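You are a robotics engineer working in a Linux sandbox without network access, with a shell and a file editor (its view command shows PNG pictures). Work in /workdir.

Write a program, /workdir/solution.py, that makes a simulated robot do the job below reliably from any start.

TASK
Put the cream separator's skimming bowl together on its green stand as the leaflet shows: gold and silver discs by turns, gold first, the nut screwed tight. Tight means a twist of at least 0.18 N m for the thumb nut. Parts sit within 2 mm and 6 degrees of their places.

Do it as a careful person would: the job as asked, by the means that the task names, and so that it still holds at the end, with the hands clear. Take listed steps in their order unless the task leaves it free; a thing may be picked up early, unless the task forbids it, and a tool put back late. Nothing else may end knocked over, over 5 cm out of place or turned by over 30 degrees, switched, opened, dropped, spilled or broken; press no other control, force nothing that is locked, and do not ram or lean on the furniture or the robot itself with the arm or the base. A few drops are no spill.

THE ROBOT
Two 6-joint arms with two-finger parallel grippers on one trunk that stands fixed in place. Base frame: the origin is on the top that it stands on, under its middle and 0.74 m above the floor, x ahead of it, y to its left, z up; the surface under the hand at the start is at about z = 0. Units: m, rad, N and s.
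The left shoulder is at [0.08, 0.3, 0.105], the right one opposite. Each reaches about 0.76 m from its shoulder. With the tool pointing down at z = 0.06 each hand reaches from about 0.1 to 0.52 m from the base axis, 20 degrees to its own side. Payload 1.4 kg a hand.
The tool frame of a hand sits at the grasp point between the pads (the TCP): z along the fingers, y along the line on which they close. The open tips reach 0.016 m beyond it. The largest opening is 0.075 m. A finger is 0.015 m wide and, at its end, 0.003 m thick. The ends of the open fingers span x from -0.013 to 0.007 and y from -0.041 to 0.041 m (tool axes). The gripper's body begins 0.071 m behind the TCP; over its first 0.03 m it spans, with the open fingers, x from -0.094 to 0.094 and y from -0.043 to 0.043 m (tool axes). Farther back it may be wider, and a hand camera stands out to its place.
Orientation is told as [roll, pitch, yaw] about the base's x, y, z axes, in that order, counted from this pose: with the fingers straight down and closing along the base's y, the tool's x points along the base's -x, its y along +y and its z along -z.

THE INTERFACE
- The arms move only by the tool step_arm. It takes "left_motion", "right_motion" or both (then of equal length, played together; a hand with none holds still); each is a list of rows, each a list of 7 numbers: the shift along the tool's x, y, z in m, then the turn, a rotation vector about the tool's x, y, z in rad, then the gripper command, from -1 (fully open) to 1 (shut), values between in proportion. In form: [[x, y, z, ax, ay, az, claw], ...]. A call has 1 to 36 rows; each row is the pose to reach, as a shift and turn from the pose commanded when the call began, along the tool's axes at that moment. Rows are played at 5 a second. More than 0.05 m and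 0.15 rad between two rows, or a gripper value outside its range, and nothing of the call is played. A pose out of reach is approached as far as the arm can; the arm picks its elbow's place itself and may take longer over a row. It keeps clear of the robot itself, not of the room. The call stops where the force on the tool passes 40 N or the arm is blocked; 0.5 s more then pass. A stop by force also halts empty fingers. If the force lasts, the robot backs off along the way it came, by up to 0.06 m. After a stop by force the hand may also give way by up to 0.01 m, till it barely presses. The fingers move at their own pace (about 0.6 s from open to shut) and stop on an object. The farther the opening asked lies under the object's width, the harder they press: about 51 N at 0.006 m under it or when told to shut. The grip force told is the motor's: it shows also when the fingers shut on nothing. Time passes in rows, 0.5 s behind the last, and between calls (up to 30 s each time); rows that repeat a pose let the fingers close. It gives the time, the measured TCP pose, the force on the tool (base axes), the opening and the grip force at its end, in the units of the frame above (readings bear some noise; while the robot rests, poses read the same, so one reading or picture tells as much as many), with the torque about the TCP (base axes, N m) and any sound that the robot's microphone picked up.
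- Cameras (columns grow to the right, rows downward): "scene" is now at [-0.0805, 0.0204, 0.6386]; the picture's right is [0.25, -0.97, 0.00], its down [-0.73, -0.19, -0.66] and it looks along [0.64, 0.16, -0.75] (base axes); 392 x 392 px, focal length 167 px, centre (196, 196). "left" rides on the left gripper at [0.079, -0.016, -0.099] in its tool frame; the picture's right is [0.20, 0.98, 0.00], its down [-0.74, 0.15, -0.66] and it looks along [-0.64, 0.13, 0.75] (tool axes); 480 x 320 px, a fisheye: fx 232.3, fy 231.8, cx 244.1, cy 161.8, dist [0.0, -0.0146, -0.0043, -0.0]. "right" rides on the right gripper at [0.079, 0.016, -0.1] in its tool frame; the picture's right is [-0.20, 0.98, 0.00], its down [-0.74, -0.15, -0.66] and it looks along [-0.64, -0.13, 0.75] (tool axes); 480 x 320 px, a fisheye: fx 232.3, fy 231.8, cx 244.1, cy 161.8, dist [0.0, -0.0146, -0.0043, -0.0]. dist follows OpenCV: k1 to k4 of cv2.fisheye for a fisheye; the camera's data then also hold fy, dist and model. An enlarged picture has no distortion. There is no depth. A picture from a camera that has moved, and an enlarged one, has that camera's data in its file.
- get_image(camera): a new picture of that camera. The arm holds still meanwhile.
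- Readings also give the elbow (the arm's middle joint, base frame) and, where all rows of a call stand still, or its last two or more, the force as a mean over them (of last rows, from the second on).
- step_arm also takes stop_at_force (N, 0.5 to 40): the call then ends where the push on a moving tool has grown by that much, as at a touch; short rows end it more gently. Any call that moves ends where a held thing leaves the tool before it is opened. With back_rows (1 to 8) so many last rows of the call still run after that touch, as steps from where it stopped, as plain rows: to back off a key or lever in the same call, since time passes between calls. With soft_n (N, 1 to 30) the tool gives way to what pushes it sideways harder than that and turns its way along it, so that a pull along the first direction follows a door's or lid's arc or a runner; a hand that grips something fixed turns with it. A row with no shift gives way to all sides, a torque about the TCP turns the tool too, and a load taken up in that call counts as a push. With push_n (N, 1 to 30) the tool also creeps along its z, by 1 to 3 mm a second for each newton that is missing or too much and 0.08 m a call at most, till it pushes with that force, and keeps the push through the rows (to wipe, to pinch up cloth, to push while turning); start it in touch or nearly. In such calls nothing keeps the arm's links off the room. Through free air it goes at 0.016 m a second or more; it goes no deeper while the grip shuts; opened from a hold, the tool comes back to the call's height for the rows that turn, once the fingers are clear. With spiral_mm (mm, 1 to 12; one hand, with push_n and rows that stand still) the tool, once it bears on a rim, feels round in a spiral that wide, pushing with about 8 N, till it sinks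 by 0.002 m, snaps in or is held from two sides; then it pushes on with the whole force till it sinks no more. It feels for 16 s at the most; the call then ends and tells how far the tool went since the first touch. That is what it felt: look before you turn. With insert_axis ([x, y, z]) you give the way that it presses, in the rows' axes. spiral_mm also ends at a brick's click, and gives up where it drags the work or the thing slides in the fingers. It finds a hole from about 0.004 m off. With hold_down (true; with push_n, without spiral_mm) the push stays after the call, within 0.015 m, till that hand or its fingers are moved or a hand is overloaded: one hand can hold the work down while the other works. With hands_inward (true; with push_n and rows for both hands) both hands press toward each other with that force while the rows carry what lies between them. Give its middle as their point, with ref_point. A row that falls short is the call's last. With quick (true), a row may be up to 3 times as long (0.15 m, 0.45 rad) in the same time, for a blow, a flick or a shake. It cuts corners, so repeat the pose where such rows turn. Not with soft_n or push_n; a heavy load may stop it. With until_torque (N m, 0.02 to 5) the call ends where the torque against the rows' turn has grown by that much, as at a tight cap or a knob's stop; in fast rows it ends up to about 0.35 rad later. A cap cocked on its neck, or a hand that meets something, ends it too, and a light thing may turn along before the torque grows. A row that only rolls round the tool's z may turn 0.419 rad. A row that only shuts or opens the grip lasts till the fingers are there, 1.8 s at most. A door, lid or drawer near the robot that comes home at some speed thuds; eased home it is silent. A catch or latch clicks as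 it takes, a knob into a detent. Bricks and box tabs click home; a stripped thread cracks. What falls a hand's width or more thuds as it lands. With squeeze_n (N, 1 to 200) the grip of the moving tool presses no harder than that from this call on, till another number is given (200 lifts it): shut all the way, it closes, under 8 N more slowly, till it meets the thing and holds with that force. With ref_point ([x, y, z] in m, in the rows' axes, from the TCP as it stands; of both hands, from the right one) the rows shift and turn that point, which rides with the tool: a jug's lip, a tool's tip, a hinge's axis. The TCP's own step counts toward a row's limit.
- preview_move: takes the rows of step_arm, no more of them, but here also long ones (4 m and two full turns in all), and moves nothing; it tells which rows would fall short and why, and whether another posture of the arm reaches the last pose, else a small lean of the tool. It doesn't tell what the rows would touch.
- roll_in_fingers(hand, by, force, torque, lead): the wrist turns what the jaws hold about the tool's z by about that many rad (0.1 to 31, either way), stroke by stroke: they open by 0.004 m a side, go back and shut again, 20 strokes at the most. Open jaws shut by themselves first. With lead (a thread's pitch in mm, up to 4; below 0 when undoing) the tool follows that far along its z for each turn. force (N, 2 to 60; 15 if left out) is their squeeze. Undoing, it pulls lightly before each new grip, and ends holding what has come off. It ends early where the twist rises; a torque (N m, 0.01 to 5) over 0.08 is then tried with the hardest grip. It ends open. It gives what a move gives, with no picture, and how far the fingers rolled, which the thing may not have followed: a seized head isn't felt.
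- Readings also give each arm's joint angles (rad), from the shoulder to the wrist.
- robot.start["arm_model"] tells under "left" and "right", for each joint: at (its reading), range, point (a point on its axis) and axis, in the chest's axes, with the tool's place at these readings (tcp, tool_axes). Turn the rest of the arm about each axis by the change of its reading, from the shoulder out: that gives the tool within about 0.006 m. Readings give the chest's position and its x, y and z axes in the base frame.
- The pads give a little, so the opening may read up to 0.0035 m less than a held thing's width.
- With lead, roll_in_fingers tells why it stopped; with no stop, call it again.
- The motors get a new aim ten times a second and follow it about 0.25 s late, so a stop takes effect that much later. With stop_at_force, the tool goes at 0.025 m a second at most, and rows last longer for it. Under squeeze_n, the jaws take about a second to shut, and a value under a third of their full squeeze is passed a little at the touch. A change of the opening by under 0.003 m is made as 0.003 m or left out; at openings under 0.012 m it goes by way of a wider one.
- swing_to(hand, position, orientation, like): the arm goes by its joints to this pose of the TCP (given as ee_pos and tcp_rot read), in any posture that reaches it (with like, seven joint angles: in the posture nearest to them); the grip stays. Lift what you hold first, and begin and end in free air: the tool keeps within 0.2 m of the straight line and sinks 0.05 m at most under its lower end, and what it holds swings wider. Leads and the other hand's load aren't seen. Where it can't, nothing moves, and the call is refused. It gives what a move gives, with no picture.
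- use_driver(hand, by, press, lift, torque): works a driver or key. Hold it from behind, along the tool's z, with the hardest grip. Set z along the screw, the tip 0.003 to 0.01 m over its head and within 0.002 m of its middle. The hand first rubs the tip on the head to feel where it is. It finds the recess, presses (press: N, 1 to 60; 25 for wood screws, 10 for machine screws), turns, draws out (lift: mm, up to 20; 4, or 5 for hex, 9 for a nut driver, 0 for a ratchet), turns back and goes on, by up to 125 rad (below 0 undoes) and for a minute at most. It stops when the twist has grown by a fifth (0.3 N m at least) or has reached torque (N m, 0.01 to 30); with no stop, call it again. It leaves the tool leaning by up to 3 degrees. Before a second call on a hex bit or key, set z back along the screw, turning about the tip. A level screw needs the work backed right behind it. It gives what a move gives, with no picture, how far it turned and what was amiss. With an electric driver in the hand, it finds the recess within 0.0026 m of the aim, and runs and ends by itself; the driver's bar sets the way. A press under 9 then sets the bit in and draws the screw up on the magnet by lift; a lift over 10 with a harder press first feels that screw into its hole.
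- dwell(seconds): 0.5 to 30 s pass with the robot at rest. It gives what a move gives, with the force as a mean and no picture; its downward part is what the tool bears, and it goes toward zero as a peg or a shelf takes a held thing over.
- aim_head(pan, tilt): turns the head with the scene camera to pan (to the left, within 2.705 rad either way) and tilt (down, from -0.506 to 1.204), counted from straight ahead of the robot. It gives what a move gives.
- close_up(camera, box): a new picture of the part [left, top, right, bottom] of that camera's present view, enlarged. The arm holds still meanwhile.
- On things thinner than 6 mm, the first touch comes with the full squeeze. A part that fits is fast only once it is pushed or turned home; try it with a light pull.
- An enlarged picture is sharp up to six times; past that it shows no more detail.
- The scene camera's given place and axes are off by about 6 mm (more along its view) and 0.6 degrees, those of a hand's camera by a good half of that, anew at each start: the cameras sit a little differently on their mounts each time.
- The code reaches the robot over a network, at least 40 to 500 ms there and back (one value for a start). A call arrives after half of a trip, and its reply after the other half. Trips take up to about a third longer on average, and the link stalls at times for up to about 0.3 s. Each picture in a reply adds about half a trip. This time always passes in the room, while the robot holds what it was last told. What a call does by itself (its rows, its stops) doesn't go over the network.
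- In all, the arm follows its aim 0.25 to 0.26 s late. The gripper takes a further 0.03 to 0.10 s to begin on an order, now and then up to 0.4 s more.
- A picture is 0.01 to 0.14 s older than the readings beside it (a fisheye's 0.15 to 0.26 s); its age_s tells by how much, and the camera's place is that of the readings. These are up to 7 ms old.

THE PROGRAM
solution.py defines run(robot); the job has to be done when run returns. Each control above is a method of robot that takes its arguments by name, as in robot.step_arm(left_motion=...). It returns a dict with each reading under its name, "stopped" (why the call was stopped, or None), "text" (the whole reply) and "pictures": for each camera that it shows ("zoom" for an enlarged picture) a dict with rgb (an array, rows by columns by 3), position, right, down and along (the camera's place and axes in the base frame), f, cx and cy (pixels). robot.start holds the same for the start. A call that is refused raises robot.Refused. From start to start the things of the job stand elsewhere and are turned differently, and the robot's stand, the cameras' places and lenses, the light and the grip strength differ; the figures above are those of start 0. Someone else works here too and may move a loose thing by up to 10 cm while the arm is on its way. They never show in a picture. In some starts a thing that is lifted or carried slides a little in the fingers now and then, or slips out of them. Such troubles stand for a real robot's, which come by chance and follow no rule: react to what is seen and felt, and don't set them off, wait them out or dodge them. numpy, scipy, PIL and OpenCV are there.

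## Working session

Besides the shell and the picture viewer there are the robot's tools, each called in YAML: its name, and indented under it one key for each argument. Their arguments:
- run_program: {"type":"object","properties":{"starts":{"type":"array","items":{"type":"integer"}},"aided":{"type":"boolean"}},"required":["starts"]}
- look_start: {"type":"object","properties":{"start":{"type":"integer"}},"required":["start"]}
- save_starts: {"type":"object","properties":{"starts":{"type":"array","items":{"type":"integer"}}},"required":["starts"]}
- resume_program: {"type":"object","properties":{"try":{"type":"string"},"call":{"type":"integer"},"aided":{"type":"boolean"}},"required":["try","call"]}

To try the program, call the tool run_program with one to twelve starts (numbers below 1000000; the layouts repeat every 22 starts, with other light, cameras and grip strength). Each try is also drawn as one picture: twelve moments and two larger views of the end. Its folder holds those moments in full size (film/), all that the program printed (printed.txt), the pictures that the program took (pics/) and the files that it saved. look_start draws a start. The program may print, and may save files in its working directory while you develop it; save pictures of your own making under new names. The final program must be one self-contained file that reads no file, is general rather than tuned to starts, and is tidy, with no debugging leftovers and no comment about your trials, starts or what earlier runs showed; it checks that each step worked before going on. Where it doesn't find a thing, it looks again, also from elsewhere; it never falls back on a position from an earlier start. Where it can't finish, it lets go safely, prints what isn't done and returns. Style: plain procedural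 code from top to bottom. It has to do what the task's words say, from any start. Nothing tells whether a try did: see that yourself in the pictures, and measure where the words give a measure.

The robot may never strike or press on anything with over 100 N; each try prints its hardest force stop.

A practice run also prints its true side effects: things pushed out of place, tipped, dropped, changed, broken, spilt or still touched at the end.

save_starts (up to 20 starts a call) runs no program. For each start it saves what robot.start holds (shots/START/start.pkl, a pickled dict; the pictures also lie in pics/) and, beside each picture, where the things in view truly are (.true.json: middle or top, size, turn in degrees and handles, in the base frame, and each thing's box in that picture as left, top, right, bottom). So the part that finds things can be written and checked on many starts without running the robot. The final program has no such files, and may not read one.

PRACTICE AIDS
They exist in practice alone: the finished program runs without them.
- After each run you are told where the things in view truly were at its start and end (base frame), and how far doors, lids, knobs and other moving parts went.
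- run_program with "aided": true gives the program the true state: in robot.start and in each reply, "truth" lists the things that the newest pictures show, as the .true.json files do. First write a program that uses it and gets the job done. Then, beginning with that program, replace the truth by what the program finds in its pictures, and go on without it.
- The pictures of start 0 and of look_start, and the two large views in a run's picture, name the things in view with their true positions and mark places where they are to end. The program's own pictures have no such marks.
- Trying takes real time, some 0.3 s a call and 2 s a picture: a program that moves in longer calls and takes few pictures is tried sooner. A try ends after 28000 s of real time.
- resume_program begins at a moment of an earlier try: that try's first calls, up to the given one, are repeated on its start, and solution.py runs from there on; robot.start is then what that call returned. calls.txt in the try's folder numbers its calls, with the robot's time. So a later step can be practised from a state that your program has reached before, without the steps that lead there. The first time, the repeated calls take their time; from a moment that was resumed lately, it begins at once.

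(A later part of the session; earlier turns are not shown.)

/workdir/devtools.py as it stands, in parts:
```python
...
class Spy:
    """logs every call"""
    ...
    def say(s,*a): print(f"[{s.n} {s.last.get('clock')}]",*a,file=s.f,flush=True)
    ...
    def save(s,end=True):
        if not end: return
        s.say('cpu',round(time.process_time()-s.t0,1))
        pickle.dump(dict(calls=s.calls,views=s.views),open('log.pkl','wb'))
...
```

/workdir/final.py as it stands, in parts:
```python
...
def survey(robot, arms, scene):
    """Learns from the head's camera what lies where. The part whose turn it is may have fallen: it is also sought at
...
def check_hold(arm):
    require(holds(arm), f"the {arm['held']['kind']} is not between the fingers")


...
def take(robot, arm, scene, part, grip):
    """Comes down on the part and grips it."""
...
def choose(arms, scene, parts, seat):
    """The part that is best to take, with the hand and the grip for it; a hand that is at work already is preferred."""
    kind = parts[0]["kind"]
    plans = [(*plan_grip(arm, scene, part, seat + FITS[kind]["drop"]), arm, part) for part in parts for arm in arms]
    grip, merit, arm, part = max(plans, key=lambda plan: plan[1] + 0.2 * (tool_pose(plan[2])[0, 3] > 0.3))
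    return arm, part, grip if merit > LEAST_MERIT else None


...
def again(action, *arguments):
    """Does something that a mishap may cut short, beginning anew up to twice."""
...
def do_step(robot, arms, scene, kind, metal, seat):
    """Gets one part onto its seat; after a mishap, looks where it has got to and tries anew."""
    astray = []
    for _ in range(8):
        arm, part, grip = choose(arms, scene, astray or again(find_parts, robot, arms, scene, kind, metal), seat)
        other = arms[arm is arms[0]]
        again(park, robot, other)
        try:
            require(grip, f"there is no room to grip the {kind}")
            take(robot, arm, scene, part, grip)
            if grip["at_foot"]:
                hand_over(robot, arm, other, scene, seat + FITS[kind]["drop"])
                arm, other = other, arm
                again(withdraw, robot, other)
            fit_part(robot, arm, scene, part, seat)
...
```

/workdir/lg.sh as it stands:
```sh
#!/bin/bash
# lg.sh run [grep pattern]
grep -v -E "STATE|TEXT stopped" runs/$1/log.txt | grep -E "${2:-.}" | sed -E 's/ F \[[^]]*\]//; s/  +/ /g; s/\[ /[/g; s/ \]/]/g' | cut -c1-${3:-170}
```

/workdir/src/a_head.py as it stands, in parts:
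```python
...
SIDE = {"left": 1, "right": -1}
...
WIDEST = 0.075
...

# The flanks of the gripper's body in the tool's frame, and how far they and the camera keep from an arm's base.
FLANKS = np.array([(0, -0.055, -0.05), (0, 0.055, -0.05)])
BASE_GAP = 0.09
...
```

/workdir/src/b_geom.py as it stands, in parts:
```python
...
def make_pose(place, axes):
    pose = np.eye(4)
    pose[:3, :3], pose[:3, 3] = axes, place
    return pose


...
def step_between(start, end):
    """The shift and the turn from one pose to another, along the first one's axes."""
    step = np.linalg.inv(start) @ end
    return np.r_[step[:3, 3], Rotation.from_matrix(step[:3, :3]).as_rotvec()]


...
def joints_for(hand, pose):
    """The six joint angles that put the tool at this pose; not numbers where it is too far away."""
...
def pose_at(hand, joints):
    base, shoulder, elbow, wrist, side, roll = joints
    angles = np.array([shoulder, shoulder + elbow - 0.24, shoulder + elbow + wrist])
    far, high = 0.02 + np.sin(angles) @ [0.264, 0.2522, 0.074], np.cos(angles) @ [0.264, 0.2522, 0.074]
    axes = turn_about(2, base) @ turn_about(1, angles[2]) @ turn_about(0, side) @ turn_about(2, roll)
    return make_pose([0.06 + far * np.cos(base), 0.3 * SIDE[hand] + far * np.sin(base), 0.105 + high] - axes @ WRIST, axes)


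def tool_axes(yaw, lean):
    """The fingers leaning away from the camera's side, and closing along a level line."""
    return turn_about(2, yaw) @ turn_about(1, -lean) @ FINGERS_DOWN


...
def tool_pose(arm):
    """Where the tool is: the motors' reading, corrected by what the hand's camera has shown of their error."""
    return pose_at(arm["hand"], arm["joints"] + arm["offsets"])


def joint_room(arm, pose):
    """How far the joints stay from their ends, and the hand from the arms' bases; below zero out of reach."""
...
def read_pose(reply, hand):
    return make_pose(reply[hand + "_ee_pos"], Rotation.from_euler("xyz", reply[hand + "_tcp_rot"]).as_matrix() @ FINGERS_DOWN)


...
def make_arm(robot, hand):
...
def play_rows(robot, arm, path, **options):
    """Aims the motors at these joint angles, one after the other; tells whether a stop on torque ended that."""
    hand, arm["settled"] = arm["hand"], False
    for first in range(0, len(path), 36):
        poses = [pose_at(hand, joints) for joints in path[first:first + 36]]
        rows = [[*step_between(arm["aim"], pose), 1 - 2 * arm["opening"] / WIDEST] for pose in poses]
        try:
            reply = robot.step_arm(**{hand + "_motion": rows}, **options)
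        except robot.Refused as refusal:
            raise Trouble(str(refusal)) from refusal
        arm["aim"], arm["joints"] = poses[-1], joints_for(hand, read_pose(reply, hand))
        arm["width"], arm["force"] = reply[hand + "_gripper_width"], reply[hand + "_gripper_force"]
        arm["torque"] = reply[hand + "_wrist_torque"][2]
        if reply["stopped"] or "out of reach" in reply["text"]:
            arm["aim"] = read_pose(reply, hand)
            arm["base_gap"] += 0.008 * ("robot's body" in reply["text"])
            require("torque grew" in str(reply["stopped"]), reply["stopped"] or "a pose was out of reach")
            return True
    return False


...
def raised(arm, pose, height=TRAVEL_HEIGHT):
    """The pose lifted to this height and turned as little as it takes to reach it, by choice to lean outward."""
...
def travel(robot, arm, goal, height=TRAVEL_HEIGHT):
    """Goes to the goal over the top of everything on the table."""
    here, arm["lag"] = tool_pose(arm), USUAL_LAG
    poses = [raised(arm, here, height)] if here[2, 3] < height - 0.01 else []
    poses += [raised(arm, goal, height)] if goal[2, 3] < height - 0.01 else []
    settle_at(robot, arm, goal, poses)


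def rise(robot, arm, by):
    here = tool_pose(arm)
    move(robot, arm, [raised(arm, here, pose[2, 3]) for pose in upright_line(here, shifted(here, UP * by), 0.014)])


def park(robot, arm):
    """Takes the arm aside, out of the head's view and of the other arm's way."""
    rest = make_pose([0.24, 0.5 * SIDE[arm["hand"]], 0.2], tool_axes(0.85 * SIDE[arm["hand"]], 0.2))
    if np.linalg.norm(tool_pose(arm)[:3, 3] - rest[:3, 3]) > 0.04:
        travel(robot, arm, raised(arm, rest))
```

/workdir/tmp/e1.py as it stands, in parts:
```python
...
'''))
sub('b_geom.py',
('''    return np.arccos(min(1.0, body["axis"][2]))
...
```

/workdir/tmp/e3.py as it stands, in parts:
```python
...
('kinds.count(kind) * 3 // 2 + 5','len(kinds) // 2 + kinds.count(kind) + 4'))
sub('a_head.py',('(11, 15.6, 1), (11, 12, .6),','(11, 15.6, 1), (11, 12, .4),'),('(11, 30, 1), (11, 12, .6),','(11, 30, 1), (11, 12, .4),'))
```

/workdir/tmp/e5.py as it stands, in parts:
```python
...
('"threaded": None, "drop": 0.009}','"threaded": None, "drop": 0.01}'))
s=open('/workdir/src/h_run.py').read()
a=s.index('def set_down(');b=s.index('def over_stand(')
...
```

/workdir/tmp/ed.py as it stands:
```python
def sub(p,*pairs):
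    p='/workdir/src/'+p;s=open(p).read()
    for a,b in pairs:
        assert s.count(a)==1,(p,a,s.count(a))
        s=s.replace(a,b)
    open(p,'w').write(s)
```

```bash
cd /workdir; python - <<'E'
import sys; sys.path.insert(0,'tmp')
from ed import sub
sub('b_geom.py',
('''    hand, arm["settled"] = arm["hand"], False
    for first in range(0, len(path), 36):
        poses = [pose_at(hand, joints) for joints in path[first:first + 36]]
        rows = [[*step_between(arm["aim"], pose), 1 - 2 * arm["opening"] / WIDEST] for pose in poses]
''','''    hand, arm["settled"] = arm["hand"], False
    poses = [pose_at(hand, joints) for joints in path]
    while poses:
        # A call stays under half a turn, past which a rotation vector would flip over.
        steps = itertools.takewhile(lambda step: np.linalg.norm(step[3:]) < 3, (step_between(arm["aim"], pose) for pose in poses[:36]))
        rows = [[*step, 1 - 2 * arm["opening"] / WIDEST] for step in steps]
'''),
('''        arm["aim"], arm["joints"] = poses[-1], joints_for(hand, read_pose(reply, hand))
''','''        arm["aim"], poses = poses[len(rows) - 1], poses[len(rows):]
        arm["joints"] = joints_for(hand, read_pose(reply, hand))
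'''),
('''0.008 * ("robot's body" in reply["text"])''','''0.008 * ("would meet" in reply["text"])'''))
sub('h_run.py',
('''    astray = []
    for _ in range(8):
''','''    astray = []
    for arm in arms:
        arm["base_gap"] = BASE_GAP
    for _ in range(8):
'''))
sub('a_head.py',
('''# The flanks of the gripper's body in the tool's frame, and how far they and the camera keep from an arm's base.
''','''# The flanks of the gripper in the tool's frame, and how far they and the camera keep from an arm's base; that gap
# grows each time the robot finds itself in its own way.
'''))
E
python build.py; python tmp/lint.py; sed -n '/^def play_rows/,/^def move(/p' final.py
cat > tmp/sol_near.py <<'E'
import sys; sys.path.insert(0,'/workdir')
from devtools import *
import traceback
# the parts nearest to the bases: take, bring to the spindle, set down again
def run(robot):
    spy=Spy(robot); robot=spy
    try:
        arms, scene = [make_arm(robot, hand) for hand in SIDE], {"placed": [], "parts": [], "failures": []}
        for arm in arms:
            again(calibrate_camera, robot, arm); again(park, robot, arm)
        survey(robot, arms, scene)
        discs=sorted([p for p in scene['parts'] if p['kind']=='disc'],key=lambda p:np.hypot(p['foot'][0]-.06,abs(p['foot'][1])-.3))
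        for n,part in enumerate(discs[:2]):
            arm,part,grip=choose(arms,scene,[part],0.065)
            park(robot,arms[arm is arms[0]])
            try:
                take(robot,arm,scene,part,grip)
                spy.say('joints',arm['joints'].round(3),'room',joint_room(arm,tool_pose(arm)))
                if n==1: arm['base_gap']+=0.024
                rise(robot,arm,0.04); check_hold(arm)
                travel(robot,arm,raised(arm,make_pose([0.33,0.1*SIDE[arm['hand']],0.16],tool_axes(0,0.4))))
                check_hold(arm); spy.say('CARRIED')
            except Trouble as t:
                spy.say('TROUBLE',t,'joints',arm['joints'].round(3),'offsets',arm['offsets'].round(3))
            arm['base_gap']=BASE_GAP; arm['stand']['sighted']=True
            again(free_hand,robot,arms,arm,scene); arm['stand']['sighted']=False
        for arm in arms: again(park,robot,arm)
    except Exception: spy.say(traceback.format_exc())
    spy.save()
E
cp tmp/sol_near.py solution.py
```

```text
unused {'run'}
lines 1547 longest 141 []
def play_rows(robot, arm, path, **options):
    """Aims the motors at these joint angles, one after the other; tells whether a stop on torque ended that."""
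    hand, arm["settled"] = arm["hand"], False
    poses = [pose_at(hand, joints) for joints in path]
    while poses:
        # A call stays under half a turn, past which a rotation vector would flip over.
        steps = itertools.takewhile(lambda step: np.linalg.norm(step[3:]) < 3, (step_between(arm["aim"], pose) for pose in poses[:36]))
        rows = [[*step, 1 - 2 * arm["opening"] / WIDEST] for step in steps]
        try:
            reply = robot.step_arm(**{hand + "_motion": rows}, **options)
        except robot.Refused as refusal:
            raise Trouble(str(refusal)) from refusal
        arm["aim"], poses = poses[len(rows) - 1], poses[len(rows):]
        arm["joints"] = joints_for(hand, read_pose(reply, hand))
        arm["width"], arm["force"] = reply[hand + "_gripper_width"], reply[hand + "_gripper_force"]
        arm["torque"] = reply[hand + "_wrist_torque"][2]
        if reply["stopped"] or "out of reach" in reply["text"]:
            arm["aim"] = read_pose(reply, hand)
            arm["base_gap"] += 0.008 * ("would meet" in reply["text"])
            require("torque grew" in str(reply["stopped"]), reply["stopped"] or "a pose was out of reach")
            return True
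    return False


def move_joints(robot, arm, goals, stride=0.04, **options):
    require(np.isfinite(goals).all(), "a pose was out of reach")
    path = small_steps(arm["hand"], [joints_for(arm["hand"], arm["aim"])] + [goal + arm["lag"] for goal in goals], stride)
    path = np.vstack([path, path[-1], path[-1]])
    path[1:-1] = np.clip(path[1:-1] + WRIST_LEAD * (path[2:] - path[:-2]) / 2, LOWEST + 0.01, HIGHEST - 0.01)
    return play_rows(robot, arm, small_steps(arm["hand"], path[:-1], 0.147 if "quick" in options else 0.049)[1:], **options)


def move(robot, arm, poses, stride=0.04, **options):
```

run_program:
  starts: [36,42,117]
  aided: true

```text
start 36: the program ran to its end; ended at 118 s after 38 calls; force stops 0; side effects: none; picture: runs/035_start36/film.png
truly, at the start (base frame, m): bowl stand middle [0.426, 0.028, 0.061], turned 72.0 degrees; rubber ring middle [0.242, -0.212, 0.02], turned -94.0 degrees; distributor middle [0.342, -0.205, 0.037], turned 88.0 degrees; studded disc middle [0.276, 0.303, 0.026], turned -89.0 degrees; plain disc middle [0.367, 0.214, 0.026], turned -49.0 degrees; studded disc middle [0.457, 0.215, 0.026], turned -9.0 degrees; plain disc middle [0.277, 0.213, 0.026], turned 31.0 degrees; studded disc middle [0.177, -0.207, 0.012], turned -85.0 degrees; plain disc middle [0.456, 0.305, 0.026], turned 111.0 degrees; studded disc middle [0.366, 0.304, 0.026], turned 151.0 degrees; plain disc middle [0.338, -0.128, 0.026], turned -174.0 degrees; dividing disc middle [0.427, -0.135, 0.033], turned -94.0 degrees; bowl hood middle [0.411, -0.259, 0.042], turned -88.0 degrees; thumb nut middle [0.296, -0.297, 0.015], turned -94.0 degrees; disc board middle [0.366, 0.259, 0.019], turned -89.0 degrees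; hood board middle [0.332, -0.214, 0.019], turned -94.0 degrees
truly, at the end (base frame, m): bowl stand middle [0.426, 0.028, 0.061], turned 72.0 degrees; rubber ring middle [0.242, -0.212, 0.02], turned -94.0 degrees; distributor middle [0.342, -0.205, 0.037], turned 88.0 degrees; studded disc middle [0.326, 0.099, 0.008], turned -147.0 degrees; plain disc middle [0.367, 0.214, 0.026], turned -49.0 degrees; studded disc middle [0.457, 0.215, 0.026], turned -9.0 degrees; plain disc middle [0.277, 0.213, 0.026], turned 31.0 degrees; studded disc middle [0.177, -0.207, 0.012], turned -85.0 degrees; plain disc middle [0.456, 0.305, 0.026], turned 111.0 degrees; studded disc middle [0.366, 0.304, 0.026], turned 151.0 degrees; plain disc middle [0.338, -0.128, 0.026], turned -174.0 degrees; dividing disc middle [0.427, -0.135, 0.033], turned -94.0 degrees; bowl hood middle [0.411, -0.259, 0.042], turned -88.0 degrees; thumb nut middle [0.296, -0.297, 0.015], turned -94.0 degrees; green t-shirt middle [0.442, 0.518, 0.038], its own corners (two of the hem, then the upper outer ends) [[0.372, 0.519, 0.006], [0.429, 0.518, 0.005], [0.469, 0.424, 0.005], [0.382, 0.6, 0.009]], the middle of its top edge [0.534, 0.512, 0.006], 21% lying open; wash pan middle [0.435, 0.515, 0.038], turned -90.0 degrees

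start 42: the program ran to its end; ended at 140 s after 44 calls; force stops 0; side effects: none; picture: runs/035_start42/film.png
truly, at the start (base frame, m): bowl stand middle [0.388, 0.049, 0.061], turned 98.0 degrees; rubber ring middle [0.287, -0.214, 0.02], turned -90.0 degrees; distributor middle [0.382, -0.214, 0.037], turned -90.0 degrees; studded disc middle [0.235, 0.309, 0.014], turned -172.0 degrees; plain disc middle [0.377, 0.213, 0.026], turned -50.0 degrees; studded disc middle [0.467, 0.213, 0.026], turned -10.0 degrees; plain disc middle [0.287, 0.213, 0.026], turned 30.0 degrees; studded disc middle [0.223, -0.118, 0.013], turned 116.0 degrees; plain disc middle [0.467, 0.303, 0.026], turned 110.0 degrees; studded disc middle [0.377, 0.303, 0.026], turned 150.0 degrees; plain disc middle [0.321, -0.147, 0.016], turned -88.0 degrees; dividing disc middle [0.467, -0.124, 0.033], turned -90.0 degrees; bowl hood middle [0.526, -0.289, 0.039], turned -130.0 degrees; thumb nut middle [0.361, -0.276, 0.015], turned -10.0 degrees; disc board middle [0.377, 0.258, 0.019], turned -90.0 degrees; hood board middle [0.377, -0.21, 0.019], turned -90.0 degrees
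truly, at the end (base frame, m): bowl stand middle [0.388, 0.049, 0.061], turned 98.0 degrees; rubber ring middle [0.287, -0.214, 0.02], turned -90.0 degrees; distributor middle [0.382, -0.214, 0.037], turned -90.0 degrees; studded disc middle [0.265, 0.104, 0.008], turned 98.0 degrees; plain disc middle [0.377, 0.213, 0.026], turned -50.0 degrees; studded disc middle [0.467, 0.213, 0.026], turned -10.0 degrees; plain disc middle [0.265, 0.103, 0.011], turned 7.0 degrees; studded disc middle [0.223, -0.118, 0.013], turned 116.0 degrees; plain disc middle [0.467, 0.303, 0.026], turned 110.0 degrees; studded disc middle [0.377, 0.303, 0.026], turned 150.0 degrees; plain disc middle [0.321, -0.147, 0.016], turned -88.0 degrees; dividing disc middle [0.467, -0.124, 0.033], turned -90.0 degrees; bowl hood middle [0.526, -0.289, 0.039], turned -130.0 degrees; thumb nut middle [0.361, -0.276, 0.015], turned -10.0 degrees; green t-shirt middle [0.442, 0.518, 0.038], its own corners (two of the hem, then the upper outer ends) [[0.372, 0.519, 0.006], [0.429, 0.518, 0.005], [0.469, 0.424, 0.005], [0.382, 0.6, 0.009]], the middle of its top edge [0.534, 0.512, 0.006], 21% lying open; wash pan middle [0.435, 0.515, 0.038], turned -90.0 degrees

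start 117: the program ran to its end; ended at 133 s after 44 calls; force stops 0; side effects: none; picture: runs/035_start117/film.png
truly, at the start (base frame, m): bowl stand middle [0.422, 0.079, 0.061], turned -103.0 degrees; rubber ring middle [0.265, -0.175, 0.02], turned -89.0 degrees; distributor middle [0.462, -0.174, 0.037], turned -109.0 degrees; studded disc middle [0.225, 0.363, 0.014], turned -128.0 degrees; plain disc middle [0.368, 0.258, 0.026], turned -46.0 degrees; studded disc middle [0.458, 0.264, 0.026], turned -6.0 degrees; plain disc middle [0.284, 0.188, 0.012], turned 26.0 degrees; studded disc middle [0.22, -0.029, 0.012], turned -147.0 degrees; plain disc middle [0.452, 0.354, 0.026], turned 114.0 degrees; studded disc middle [0.362, 0.348, 0.026], turned 154.0 degrees; plain disc middle [0.319, -0.122, 0.016], turned -43.0 degrees; dividing disc middle [0.444, -0.083, 0.033], turned -89.0 degrees; bowl hood middle [0.241, -0.271, 0.042], turned 15.0 degrees; thumb nut middle [0.356, -0.243, 0.015], turned 132.0 degrees; disc board middle [0.365, 0.303, 0.019], turned -86.0 degrees; hood board middle [0.355, -0.17, 0.019], turned -89.0 degrees
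truly, at the end (base frame, m): bowl stand middle [0.422, 0.079, 0.061], turned -103.0 degrees; rubber ring middle [0.265, -0.175, 0.02], turned -89.0 degrees; distributor middle [0.462, -0.174, 0.037], turned -109.0 degrees; studded disc middle [0.317, 0.081, 0.008], turned 63.0 degrees; plain disc middle [0.368, 0.258, 0.026], turned -46.0 degrees; studded disc middle [0.458, 0.264, 0.026], turned -6.0 degrees; plain disc middle [0.304, 0.102, 0.016], turned 72.0 degrees; studded disc middle [0.22, -0.029, 0.012], turned -147.0 degrees; plain disc middle [0.452, 0.354, 0.026], turned 114.0 degrees; studded disc middle [0.362, 0.348, 0.026], turned 154.0 degrees; plain disc middle [0.319, -0.122, 0.016], turned -43.0 degrees; dividing disc middle [0.444, -0.083, 0.033], turned -89.0 degrees; bowl hood middle [0.241, -0.271, 0.042], turned 15.0 degrees; thumb nut middle [0.356, -0.243, 0.015], turned 132.0 degrees; green t-shirt middle [0.442, 0.568, 0.038], its own corners (two of the hem, then the upper outer ends) [[0.372, 0.569, 0.006], [0.429, 0.568, 0.005], [0.469, 0.474, 0.005], [0.382, 0.65, 0.009]], the middle of its top edge [0.534, 0.562, 0.006], 21% lying open; wash pan middle [0.435, 0.565, 0.038], turned -90.0 degrees
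```

```bash
cd /workdir; cp tmp/final_v2.py solution.py; for s in 36 42 117; do echo == $s; ./lg.sh 035_start$s "PART|sight|miss|down|shut|joints|CARR|TROUB|REACH|Trace|Error" 200; done
```

```text
== 36
[15 29.5] PART L w74.9 g0 lag [0.4 0. 1.1] kind disc gold foot [179.8 -217.8 5.] tilt 10.6 grip [-147. 35. 0. 0.] merit 0.9
[18 68.8] v5 sight L disc 0.69 d [-5.6 -12.9 12.2] ax [-13.3 4.9]
[20 73.4] v6 sight L disc 0.68 d [-1.5 -2.2 4.7] ax [-13.3 3.7]
[22 77.3] v7 sight L disc 0.54 d [-2. 6.4 -5.4] ax [-11.9 2.9]
[22 77.3] TROUBLE the disc is not where it was joints [-1.319 0.85 0.948 1.011 0.372 1.246] offsets [0.02 0.005 0.021 0.005 0.014 0.001]
[24 81.1] PART L w74.9 g0 lag [-1.9 1.9 -2.6] kind disc gold foot [273.5 304.9 18.] tilt 0.0 grip [21.3 25. -7.5 0.] merit 2.0
[26 90.0] v8 sight L disc 0.73 d [-1.7 3. -3.2] ax [-1.3 -1.1]
[28 93.8] v9 sight L disc 0.61 d [-1.7 0.3 0.9] ax [-0.9 -0.4]
[28 93.8] miss L w65.0 g0 lag [2.5 -0.5 -0.5] miss [-1. 0.1] roll [-0.6 1. 0.2]
[29 96.8] down L w65.0 g0 lag [0.8 0.1 0.5] err [-0.8 -0.9 0.8 3.8 -1. -0.9]
[30 98.4] shut L w52.2 g17 lag [1.2 0.6 1.2]
[30 98.4] joints [-0.078 -0.47 2.584 0.565 -0.21 -0.388] room 0.13499160209211103
[32 103.3] CARRIED
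== 42
[15 30.9] PART L w75.1 g0 lag [0.3 0.7 -0.2] kind disc gold foot [237.4 306.3 7.3] tilt 15.8 grip [42. 20. 0. 0.] merit 0.5
[17 68.2] v5 sight L disc 0.73 d [4.6 6. 2.1] ax [-15.8 -0.3]
[19 73.0] v6 sight L disc 0.77 d [-1.1 0.3 0.3] ax [-15.3 0.1]
[21 77.5] v7 sight L disc 0.77 d [-1.1 -0.6 -0.2] ax [-15.2 -0.]
[21 77.5] miss L w65.1 g0 lag [2.3 0.3 1.2] miss [-0.5 0.5] roll [-2.6 0.7 2.7]
[22 80.2] down L w64.8 g0 lag [2.7 -1.5 -1.2] err [0.1 1.6 0.8 -0.3 1.9 1.3]
[23 82.3] shut L w53.3 g16 lag [5.1 -4.1 0.3]
[23 82.3] joints [-0.019 -0.817 2.774 0.663 -0.274 -0.727] room 0.08683471835784919
[25 88.5] CARRIED
[30 100.7] PART L w63.6 g0 lag [-2.1 0.8 0.5] kind disc silver foot [287.3 211. 18.] tilt 0.0 grip [-21.4 20. -7.5 0.] merit 2.1
[32 106.0] v8 sight L disc 0.82 d [-4.5 -2.3 2.8] ax [-0.1 0.6]
[34 111.5] v9 sight L disc 0.70 d [0.5 1.1 0.] ax [0.2 0.3]
[34 111.5] miss L w63.6 g0 lag [1.9 -1.4 -0.1] miss [0.7 0.4] roll [0.8 -0.7 4.9]
[35 114.2] down L w63.6 g0 lag [1.3 -1.6 -0.] err [-0.3 0.7 0.1 -2.3 -1.8 -1.]
[36 116.4] shut L w52.9 g16 lag [0.7 -1. 0.4]
[36 116.4] joints [-0.367 -0.223 2.416 0.578 -0. -0.005] room 0.20114956416747737
[38 121.6] CARRIED
== 117
[15 29.2] PART L w74.9 g0 lag [1.3 0.7 0.4] kind disc gold foot [218.6 353. 7.2] tilt 15.4 grip [118.5 25. 0. 0.] merit 0.6
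[17 65.3] v5 sight L disc 0.69 d [6. 11.9 -2.7] ax [-12.6 2.8]
[19 69.9] v6 sight L disc 0.74 d [0.7 0.1 0.6] ax [-11.4 3.9]
[21 74.5] v7 sight L disc 0.71 d [0.4 0.3 0.6] ax [-11.1 3.8]
[21 74.5] miss L w65.0 g0 lag [0.6 0.3 0.1] miss [-0.9 1.2] roll [3.7 3.1 -0.3]
[22 76.4] down L w64.8 g0 lag [1.9 1. -2.2] err [0.7 1.3 0.3 -2.4 0.2 1.9]
[23 78.3] shut L w51.6 g16 lag [6.2 3.1 -1.1]
[23 78.3] joints [0.294 -0.468 2.586 0.95 -0.313 -1.783] room 0.09059126298651389
[25 85.5] CARRIED
[30 96.1] PART L w63.6 g0 lag [-1.6 0.4 1.2] kind disc silver foot [276.5 183.6 4.4] tilt 9.4 grip [-88.3 15. -5. 0.] merit 1.6
[32 101.9] v8 sight L disc 0.82 d [0.1 4.9 -5.1] ax [2.1 -10.4]
[34 106.5] v9 sight L disc 0.81 d [0.2 0.1 0.2] ax [1.9 -10.2]
[34 106.5] miss L w63.6 g0 lag [0.1 -1.3 -0.4] miss [-0.5 0.2] roll [-1.8 -0.2 1.2]
[35 108.2] down L w63.6 g0 lag [-0.4 -1.1 -1.7] err [-0.3 0.7 -1. -3.1 -1.5 0.1]
[36 109.9] shut L w52.8 g17 lag [1. -1.4 -1.]
[36 109.9] joints [-0.553 0.059 2.195 0.845 0.073 0.966] room 0.4604942806740872
[38 116.6] CARRIED
```

```bash
cd /workdir; cat show.py; python show.py 035_start36 5,6,7,9 4 320 2>&1 | tail -3; cat src/c_vis.py
```

```text
# show.py run_dir idx-spec [cols size plain]
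import sys; from devtools import *
L=pickle.load(open(f'runs/{sys.argv[1]}'+'/log.pkl','rb'))['views'];idx=[]
for p in sys.argv[2].split(','):
    a=p.split('-');idx+=list(range(int(a[0]),min(len(L),int(a[-1])+1)))
cols=int(sys.argv[3]) if len(sys.argv)>3 else 5;size=int(sys.argv[4]) if len(sys.argv)>4 else 320
ims=[]
for i in idx:
    e=L[i];im=draw(review(e),[] if len(sys.argv)>5 else e['bodies']);cv2.putText(im,f"{i} {e['tag']}",(5,im.shape[0]-15),0,1.3,(255,255,0),3);ims.append(im)
montage(ims,cols,'tmp/a.png',size)


# ---------------------------------------------------------------- laying a profile on a picture

BORDER = 80


def hidden_by(body, points, eye):
    """Which points the body hides from the eye."""
    axes = frame_about(body["axis"], eye - body["foot"])
    p = (points - body["foot"]) @ axes * 1e3
    d = unit((eye - points) @ axes)
    shape = np.array(body["shape"])
    (r0, z0), (r1, z1) = shape[:-1, :2].T, shape[1:, :2].T
    nr, nz = z1 - z0, r0 - r1
    k = nr * r0 + nz * z0 - nz * p[:, 2:]
    m = nz * d[:, 2:]
    a = nr ** 2 * (d[:, :1] ** 2 + d[:, 1:2] ** 2) - m * m
    b = nr ** 2 * (p[:, :1] * d[:, :1] + p[:, 1:2] * d[:, 1:2]) + k * m
    c = nr ** 2 * (p[:, :1] ** 2 + p[:, 1:2] ** 2) - k * k
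    square = np.where(nr == 0, 0.0, b * b - a * c)
    hidden = np.zeros(len(points), bool)
    for sign in (-1, 1):
        t = (-b + sign * np.sqrt(np.abs(square))) / (a + 1e-12)
        r = np.hypot(p[:, :1] + t * d[:, :1], p[:, 1:2] + t * d[:, 1:2])
        along = ((r - r0) * (r1 - r0) + (p[:, 2:] + t * d[:, 2:] - z0) * nr) / (nr ** 2 + nz ** 2)
        hidden |= ((square >= 0) & (t > 0.4) & (along >= 0) & (along <= 1) & ((k - m * t) * nr >= 0)).any(axis=1)
    return hidden


def outline(body, eye, spacing=2.0):
    """The body's visible edges: points, their directions, weights and places in the profile."""
    axes = frame_about(body["axis"], eye - body["foot"])
    far, _, high = (eye - body["foot"]) @ axes * 1e3
    shape = np.array(body["shape"], float)
    rows = []
    for i, (r, z, weight) in enumerate(shape):
        if weight > 0:
            n = max(12, int(2 * np.pi * r / spacing))
            a = (np.arange(n) + 0.5) * 2 * np.pi / n
            rows.append(np.column_stack([r * np.cos(a), r * np.sin(a), 0 * a + z, -np.sin(a), np.cos(a), 0 * a, 0 * a + weight, 0 * a + i]))
    for i, ((r0, z0, _), (r1, z1, _)) in enumerate(zip(shape, shape[1:])):
        if not z1 > z0:
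            continue
        n = int(np.hypot(r1 - r0, z1 - z0) / spacing)
        cos = (r0 - (r0 - r1) * (high - z0) / (z1 - z0)) / max(far, 1e-6)
        if abs(cos) < 1 and n > 0:
            s = (np.arange(n) + 0.5) / n
            r = r0 + s * (r1 - r0) + 0.01
            for sin in (np.sqrt(1 - cos * cos), -np.sqrt(1 - cos * cos)):
                way = unit(np.array([(r1 - r0) * cos, (r1 - r0) * sin, z1 - z0]))
                rows.append(np.column_stack([r * cos, r * sin, z0 + s * (z1 - z0), np.tile(way, (n, 1)), 0 * s + 1, i + s]))
    rows = np.vstack(rows)
    points = rows[:, :3] @ axes.T * 1e-3 + body["foot"]
    seen = ~hidden_by(body, points, eye)
    return points[seen], rows[seen, 3:6] @ axes.T, rows[seen, 6], rows[seen, 7]


def make_view(pic, camera):
    """A close-up with its camera's place, made ready for edge searches."""
    tone = np.sqrt(pic["rgb"].astype(np.float32) / 255 + 0.01)
    return {"rgb": pic["rgb"], "tone": cv2.GaussianBlur(tone, (0, 0), 0.7), "f": pic["f"],
            "centre": np.array([pic["cx"], pic["cy"]]) - 0.5, "eye": camera[:3, 3], "axes": camera[:3, :3],
            "free": np.ones(tone.shape[:2], bool), "maps": {}}


def project(view, points):
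    v = (points - view["eye"]) @ view["axes"]
    return v[..., :2] / np.maximum(v[..., 2:], 1e-3) * view["f"] + view["centre"]


def edges_in_view(view, body, others=(), spacing=2.0):
    points, ways, weights, places = outline(body, view["eye"], spacing)
    pixels = project(view, points)
    keep = ((pixels > 3) & (pixels < np.array(view["free"].shape[::-1]) - 4)).all(axis=1)
    keep[keep] = view["free"][pixels[keep, 1].astype(int), pixels[keep, 0].astype(int)]
    for other in others:
        keep &= ~hidden_by(other, points, view["eye"])
    points, pixels = points[keep], pixels[keep]
    tangents = unit(project(view, points + 1e-4 * ways[keep]) - pixels)
    return points, pixels, tangents[:, ::-1] * [1, -1], weights[keep], places[keep]


def edge_peaks(view, pixels, normals, reach):
    """Offsets and strengths of the picture's edges along each normal."""
    steps = np.arange(-reach - 2, reach + 3, dtype=np.float32)
    line = pixels[:, None] + steps[:, None] * normals[:, None]
    side = normals[:, None, ::-1] * [1, -1]
    tone = sum(cv2.remap(view["tone"], (line + s * side).astype(np.float32), None, cv2.INTER_LINEAR, borderMode=cv2.BORDER_REPLICATE)
               for s in (-2, 0, 2)) / 3
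    slope = np.linalg.norm(tone[:, 2:] - tone[:, :-2], axis=2)
    before, here, after = slope[:, :-2], slope[:, 1:-1], slope[:, 2:]
    peak = (here > before) & (here >= after)
    offsets = steps[2:-2] + np.where(peak, 0.5 * (before - after) / np.minimum(before - 2 * here + after, -1e-9), 0)
    return offsets, peak * here ** 2 / (here ** 2 + 0.04 ** 2)


def pixel_slopes(view, points, normals):
    """How far each edge moves along its normal (pixels) for each metre that its point moves."""
    v = (points - view["eye"]) @ view["axes"]
    g = np.column_stack([normals, -(normals * v[:, :2]).sum(axis=1) / v[:, 2]]) * view["f"] / v[:, 2:]
    return g @ view["axes"].T


def fit_body(view, body, others=(), blur=6.0, shift=0.02, tilt=0.15, spacing=2.0):
    """The pose near the given one that lays the body's edges on the picture's, with a score from 0 to 1."""
    first, body = body, dict(body, score=0.0)
    prior = np.diag([shift ** -2] * 3 + [tilt ** -2] * 3)
    for sigma in (blur, blur / 2.5, 1.2):
        points, pixels, normals, weights, _ = edges_in_view(view, body, others, spacing)
        if len(points) < 20:
            return body
        offsets, strengths = edge_peaks(view, pixels, normals, int(2.5 * sigma) + 2)
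        g = pixel_slopes(view, points, normals)
        slopes = np.hstack([g, np.cross(points - body["foot"], g)])
        gone = np.r_[body["foot"] - first["foot"], np.cross(first["axis"], body["axis"])]
        step = np.zeros(6)
        for s in sigma * np.array([1, 1, 0.85, 0.7, 0.6, 0.6]):
            match = strengths * np.exp(-0.5 * ((offsets - (slopes @ step)[:, None]) / s) ** 2)
            share = match * (weights / (match.sum(axis=1) + 0.15))[:, None] / (8 * s * s)
            info = slopes.T @ (slopes * share.sum(axis=1)[:, None]) + prior
            step = np.linalg.solve(info, slopes.T @ (share * offsets).sum(axis=1) - prior @ gone)
        body["foot"] = body["foot"] + step[:3]
        body["axis"] = turn(step[3:]) @ body["axis"]
    match = strengths * np.exp(-0.5 * ((offsets - (slopes @ step)[:, None]) / 1.0) ** 2)
    body["score"] = float(weights @ match.max(axis=1) / weights.sum())
    return body


def direction_maps(view, shrink):
    """For eight directions, how much each pixel of the shrunk picture looks like an edge across it; with a border.

    Where the view names an earlier one, only the edges count that this did not have."""
    if shrink not in view["maps"]:
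        small = cv2.resize(view["tone"], None, fx=1 / shrink, fy=1 / shrink, interpolation=cv2.INTER_AREA)
        gx, gy = cv2.Sobel(small, cv2.CV_32F, 1, 0) / 4, cv2.Sobel(small, cv2.CV_32F, 0, 1) / 4
        xx, xy, yy = (gx * gx).sum(axis=2), (gx * gy).sum(axis=2), (gy * gy).sum(axis=2)
        maps = []
        for a in np.arange(8) * np.pi / 8:
            across = np.cos(a) ** 2 * xx + np.sin(2 * a) * xy + np.sin(a) ** 2 * yy
            maps.append(cv2.GaussianBlur((across / (xx + yy + 1e-9)) ** 3 * across / (across + 0.06 ** 2), (0, 0), 0.7))
        view["maps"][shrink] = np.pad(np.array(maps, np.float32), ((0, 0), (BORDER, BORDER + 1), (BORDER, BORDER + 1)))
        if "earlier" in view:
            view["maps"][shrink] = (view["maps"][shrink] - maximum_filter(direction_maps(view["earlier"], shrink), (1, 5, 5))).clip(0)
    return view["maps"][shrink]


def likely_shifts(view, body, others, reach, count):
    """The best few guesses of the body's pose, shifted across the view by up to reach."""
    depth = (body["foot"] - view["eye"]) @ view["axes"][:, 2]
    scale = view["f"] / depth
    shrink = max(1, int(round(scale * 0.0011)))
    n = min(BORDER, int(reach * scale / shrink) + 1)
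    maps = direction_maps(view, shrink)[:, BORDER - n:, BORDER - n:]
    _, pixels, normals, weights, _ = edges_in_view(view, body, others, 3.0)
    bins = np.round(np.arctan2(normals[:, 1], normals[:, 0]) * 8 / np.pi).astype(int) % 8
    total = np.zeros((2 * n + 1, 2 * n + 1), np.float32)
    for (u, v), k, weight in zip(((pixels + 0.5) / shrink).astype(int), bins, weights):
        total += weight * maps[k, v:v + 2 * n + 1, u:u + 2 * n + 1]
    rows, cols = np.nonzero(total == cv2.dilate(total, np.ones((5, 5), np.uint8)))
    best = np.argsort(-total[rows, cols])[:count]
    return [dict(body, foot=body["foot"] + view["axes"][:, :2] @ [cols[i] - n, rows[i] - n] * shrink / scale,
                 rough=total[rows[i], cols[i]] / max(weights.sum(), 1)) for i in best]
```

```bash
cd /workdir; python show.py 035_start36 5,6,7,9 4 320; cp tmp/a.png tmp/b.png; python show.py 035_start36 5,6,7,9 4 320 plain; python -c "
from PIL import Image
a,b=Image.open('tmp/a.png'),Image.open('tmp/b.png');M=Image.new('RGB',(a.width,a.height*2));M.paste(a,(0,0));M.paste(b,(0,a.height));M.save('tmp/c.png')"
```

```text
(no output)
```

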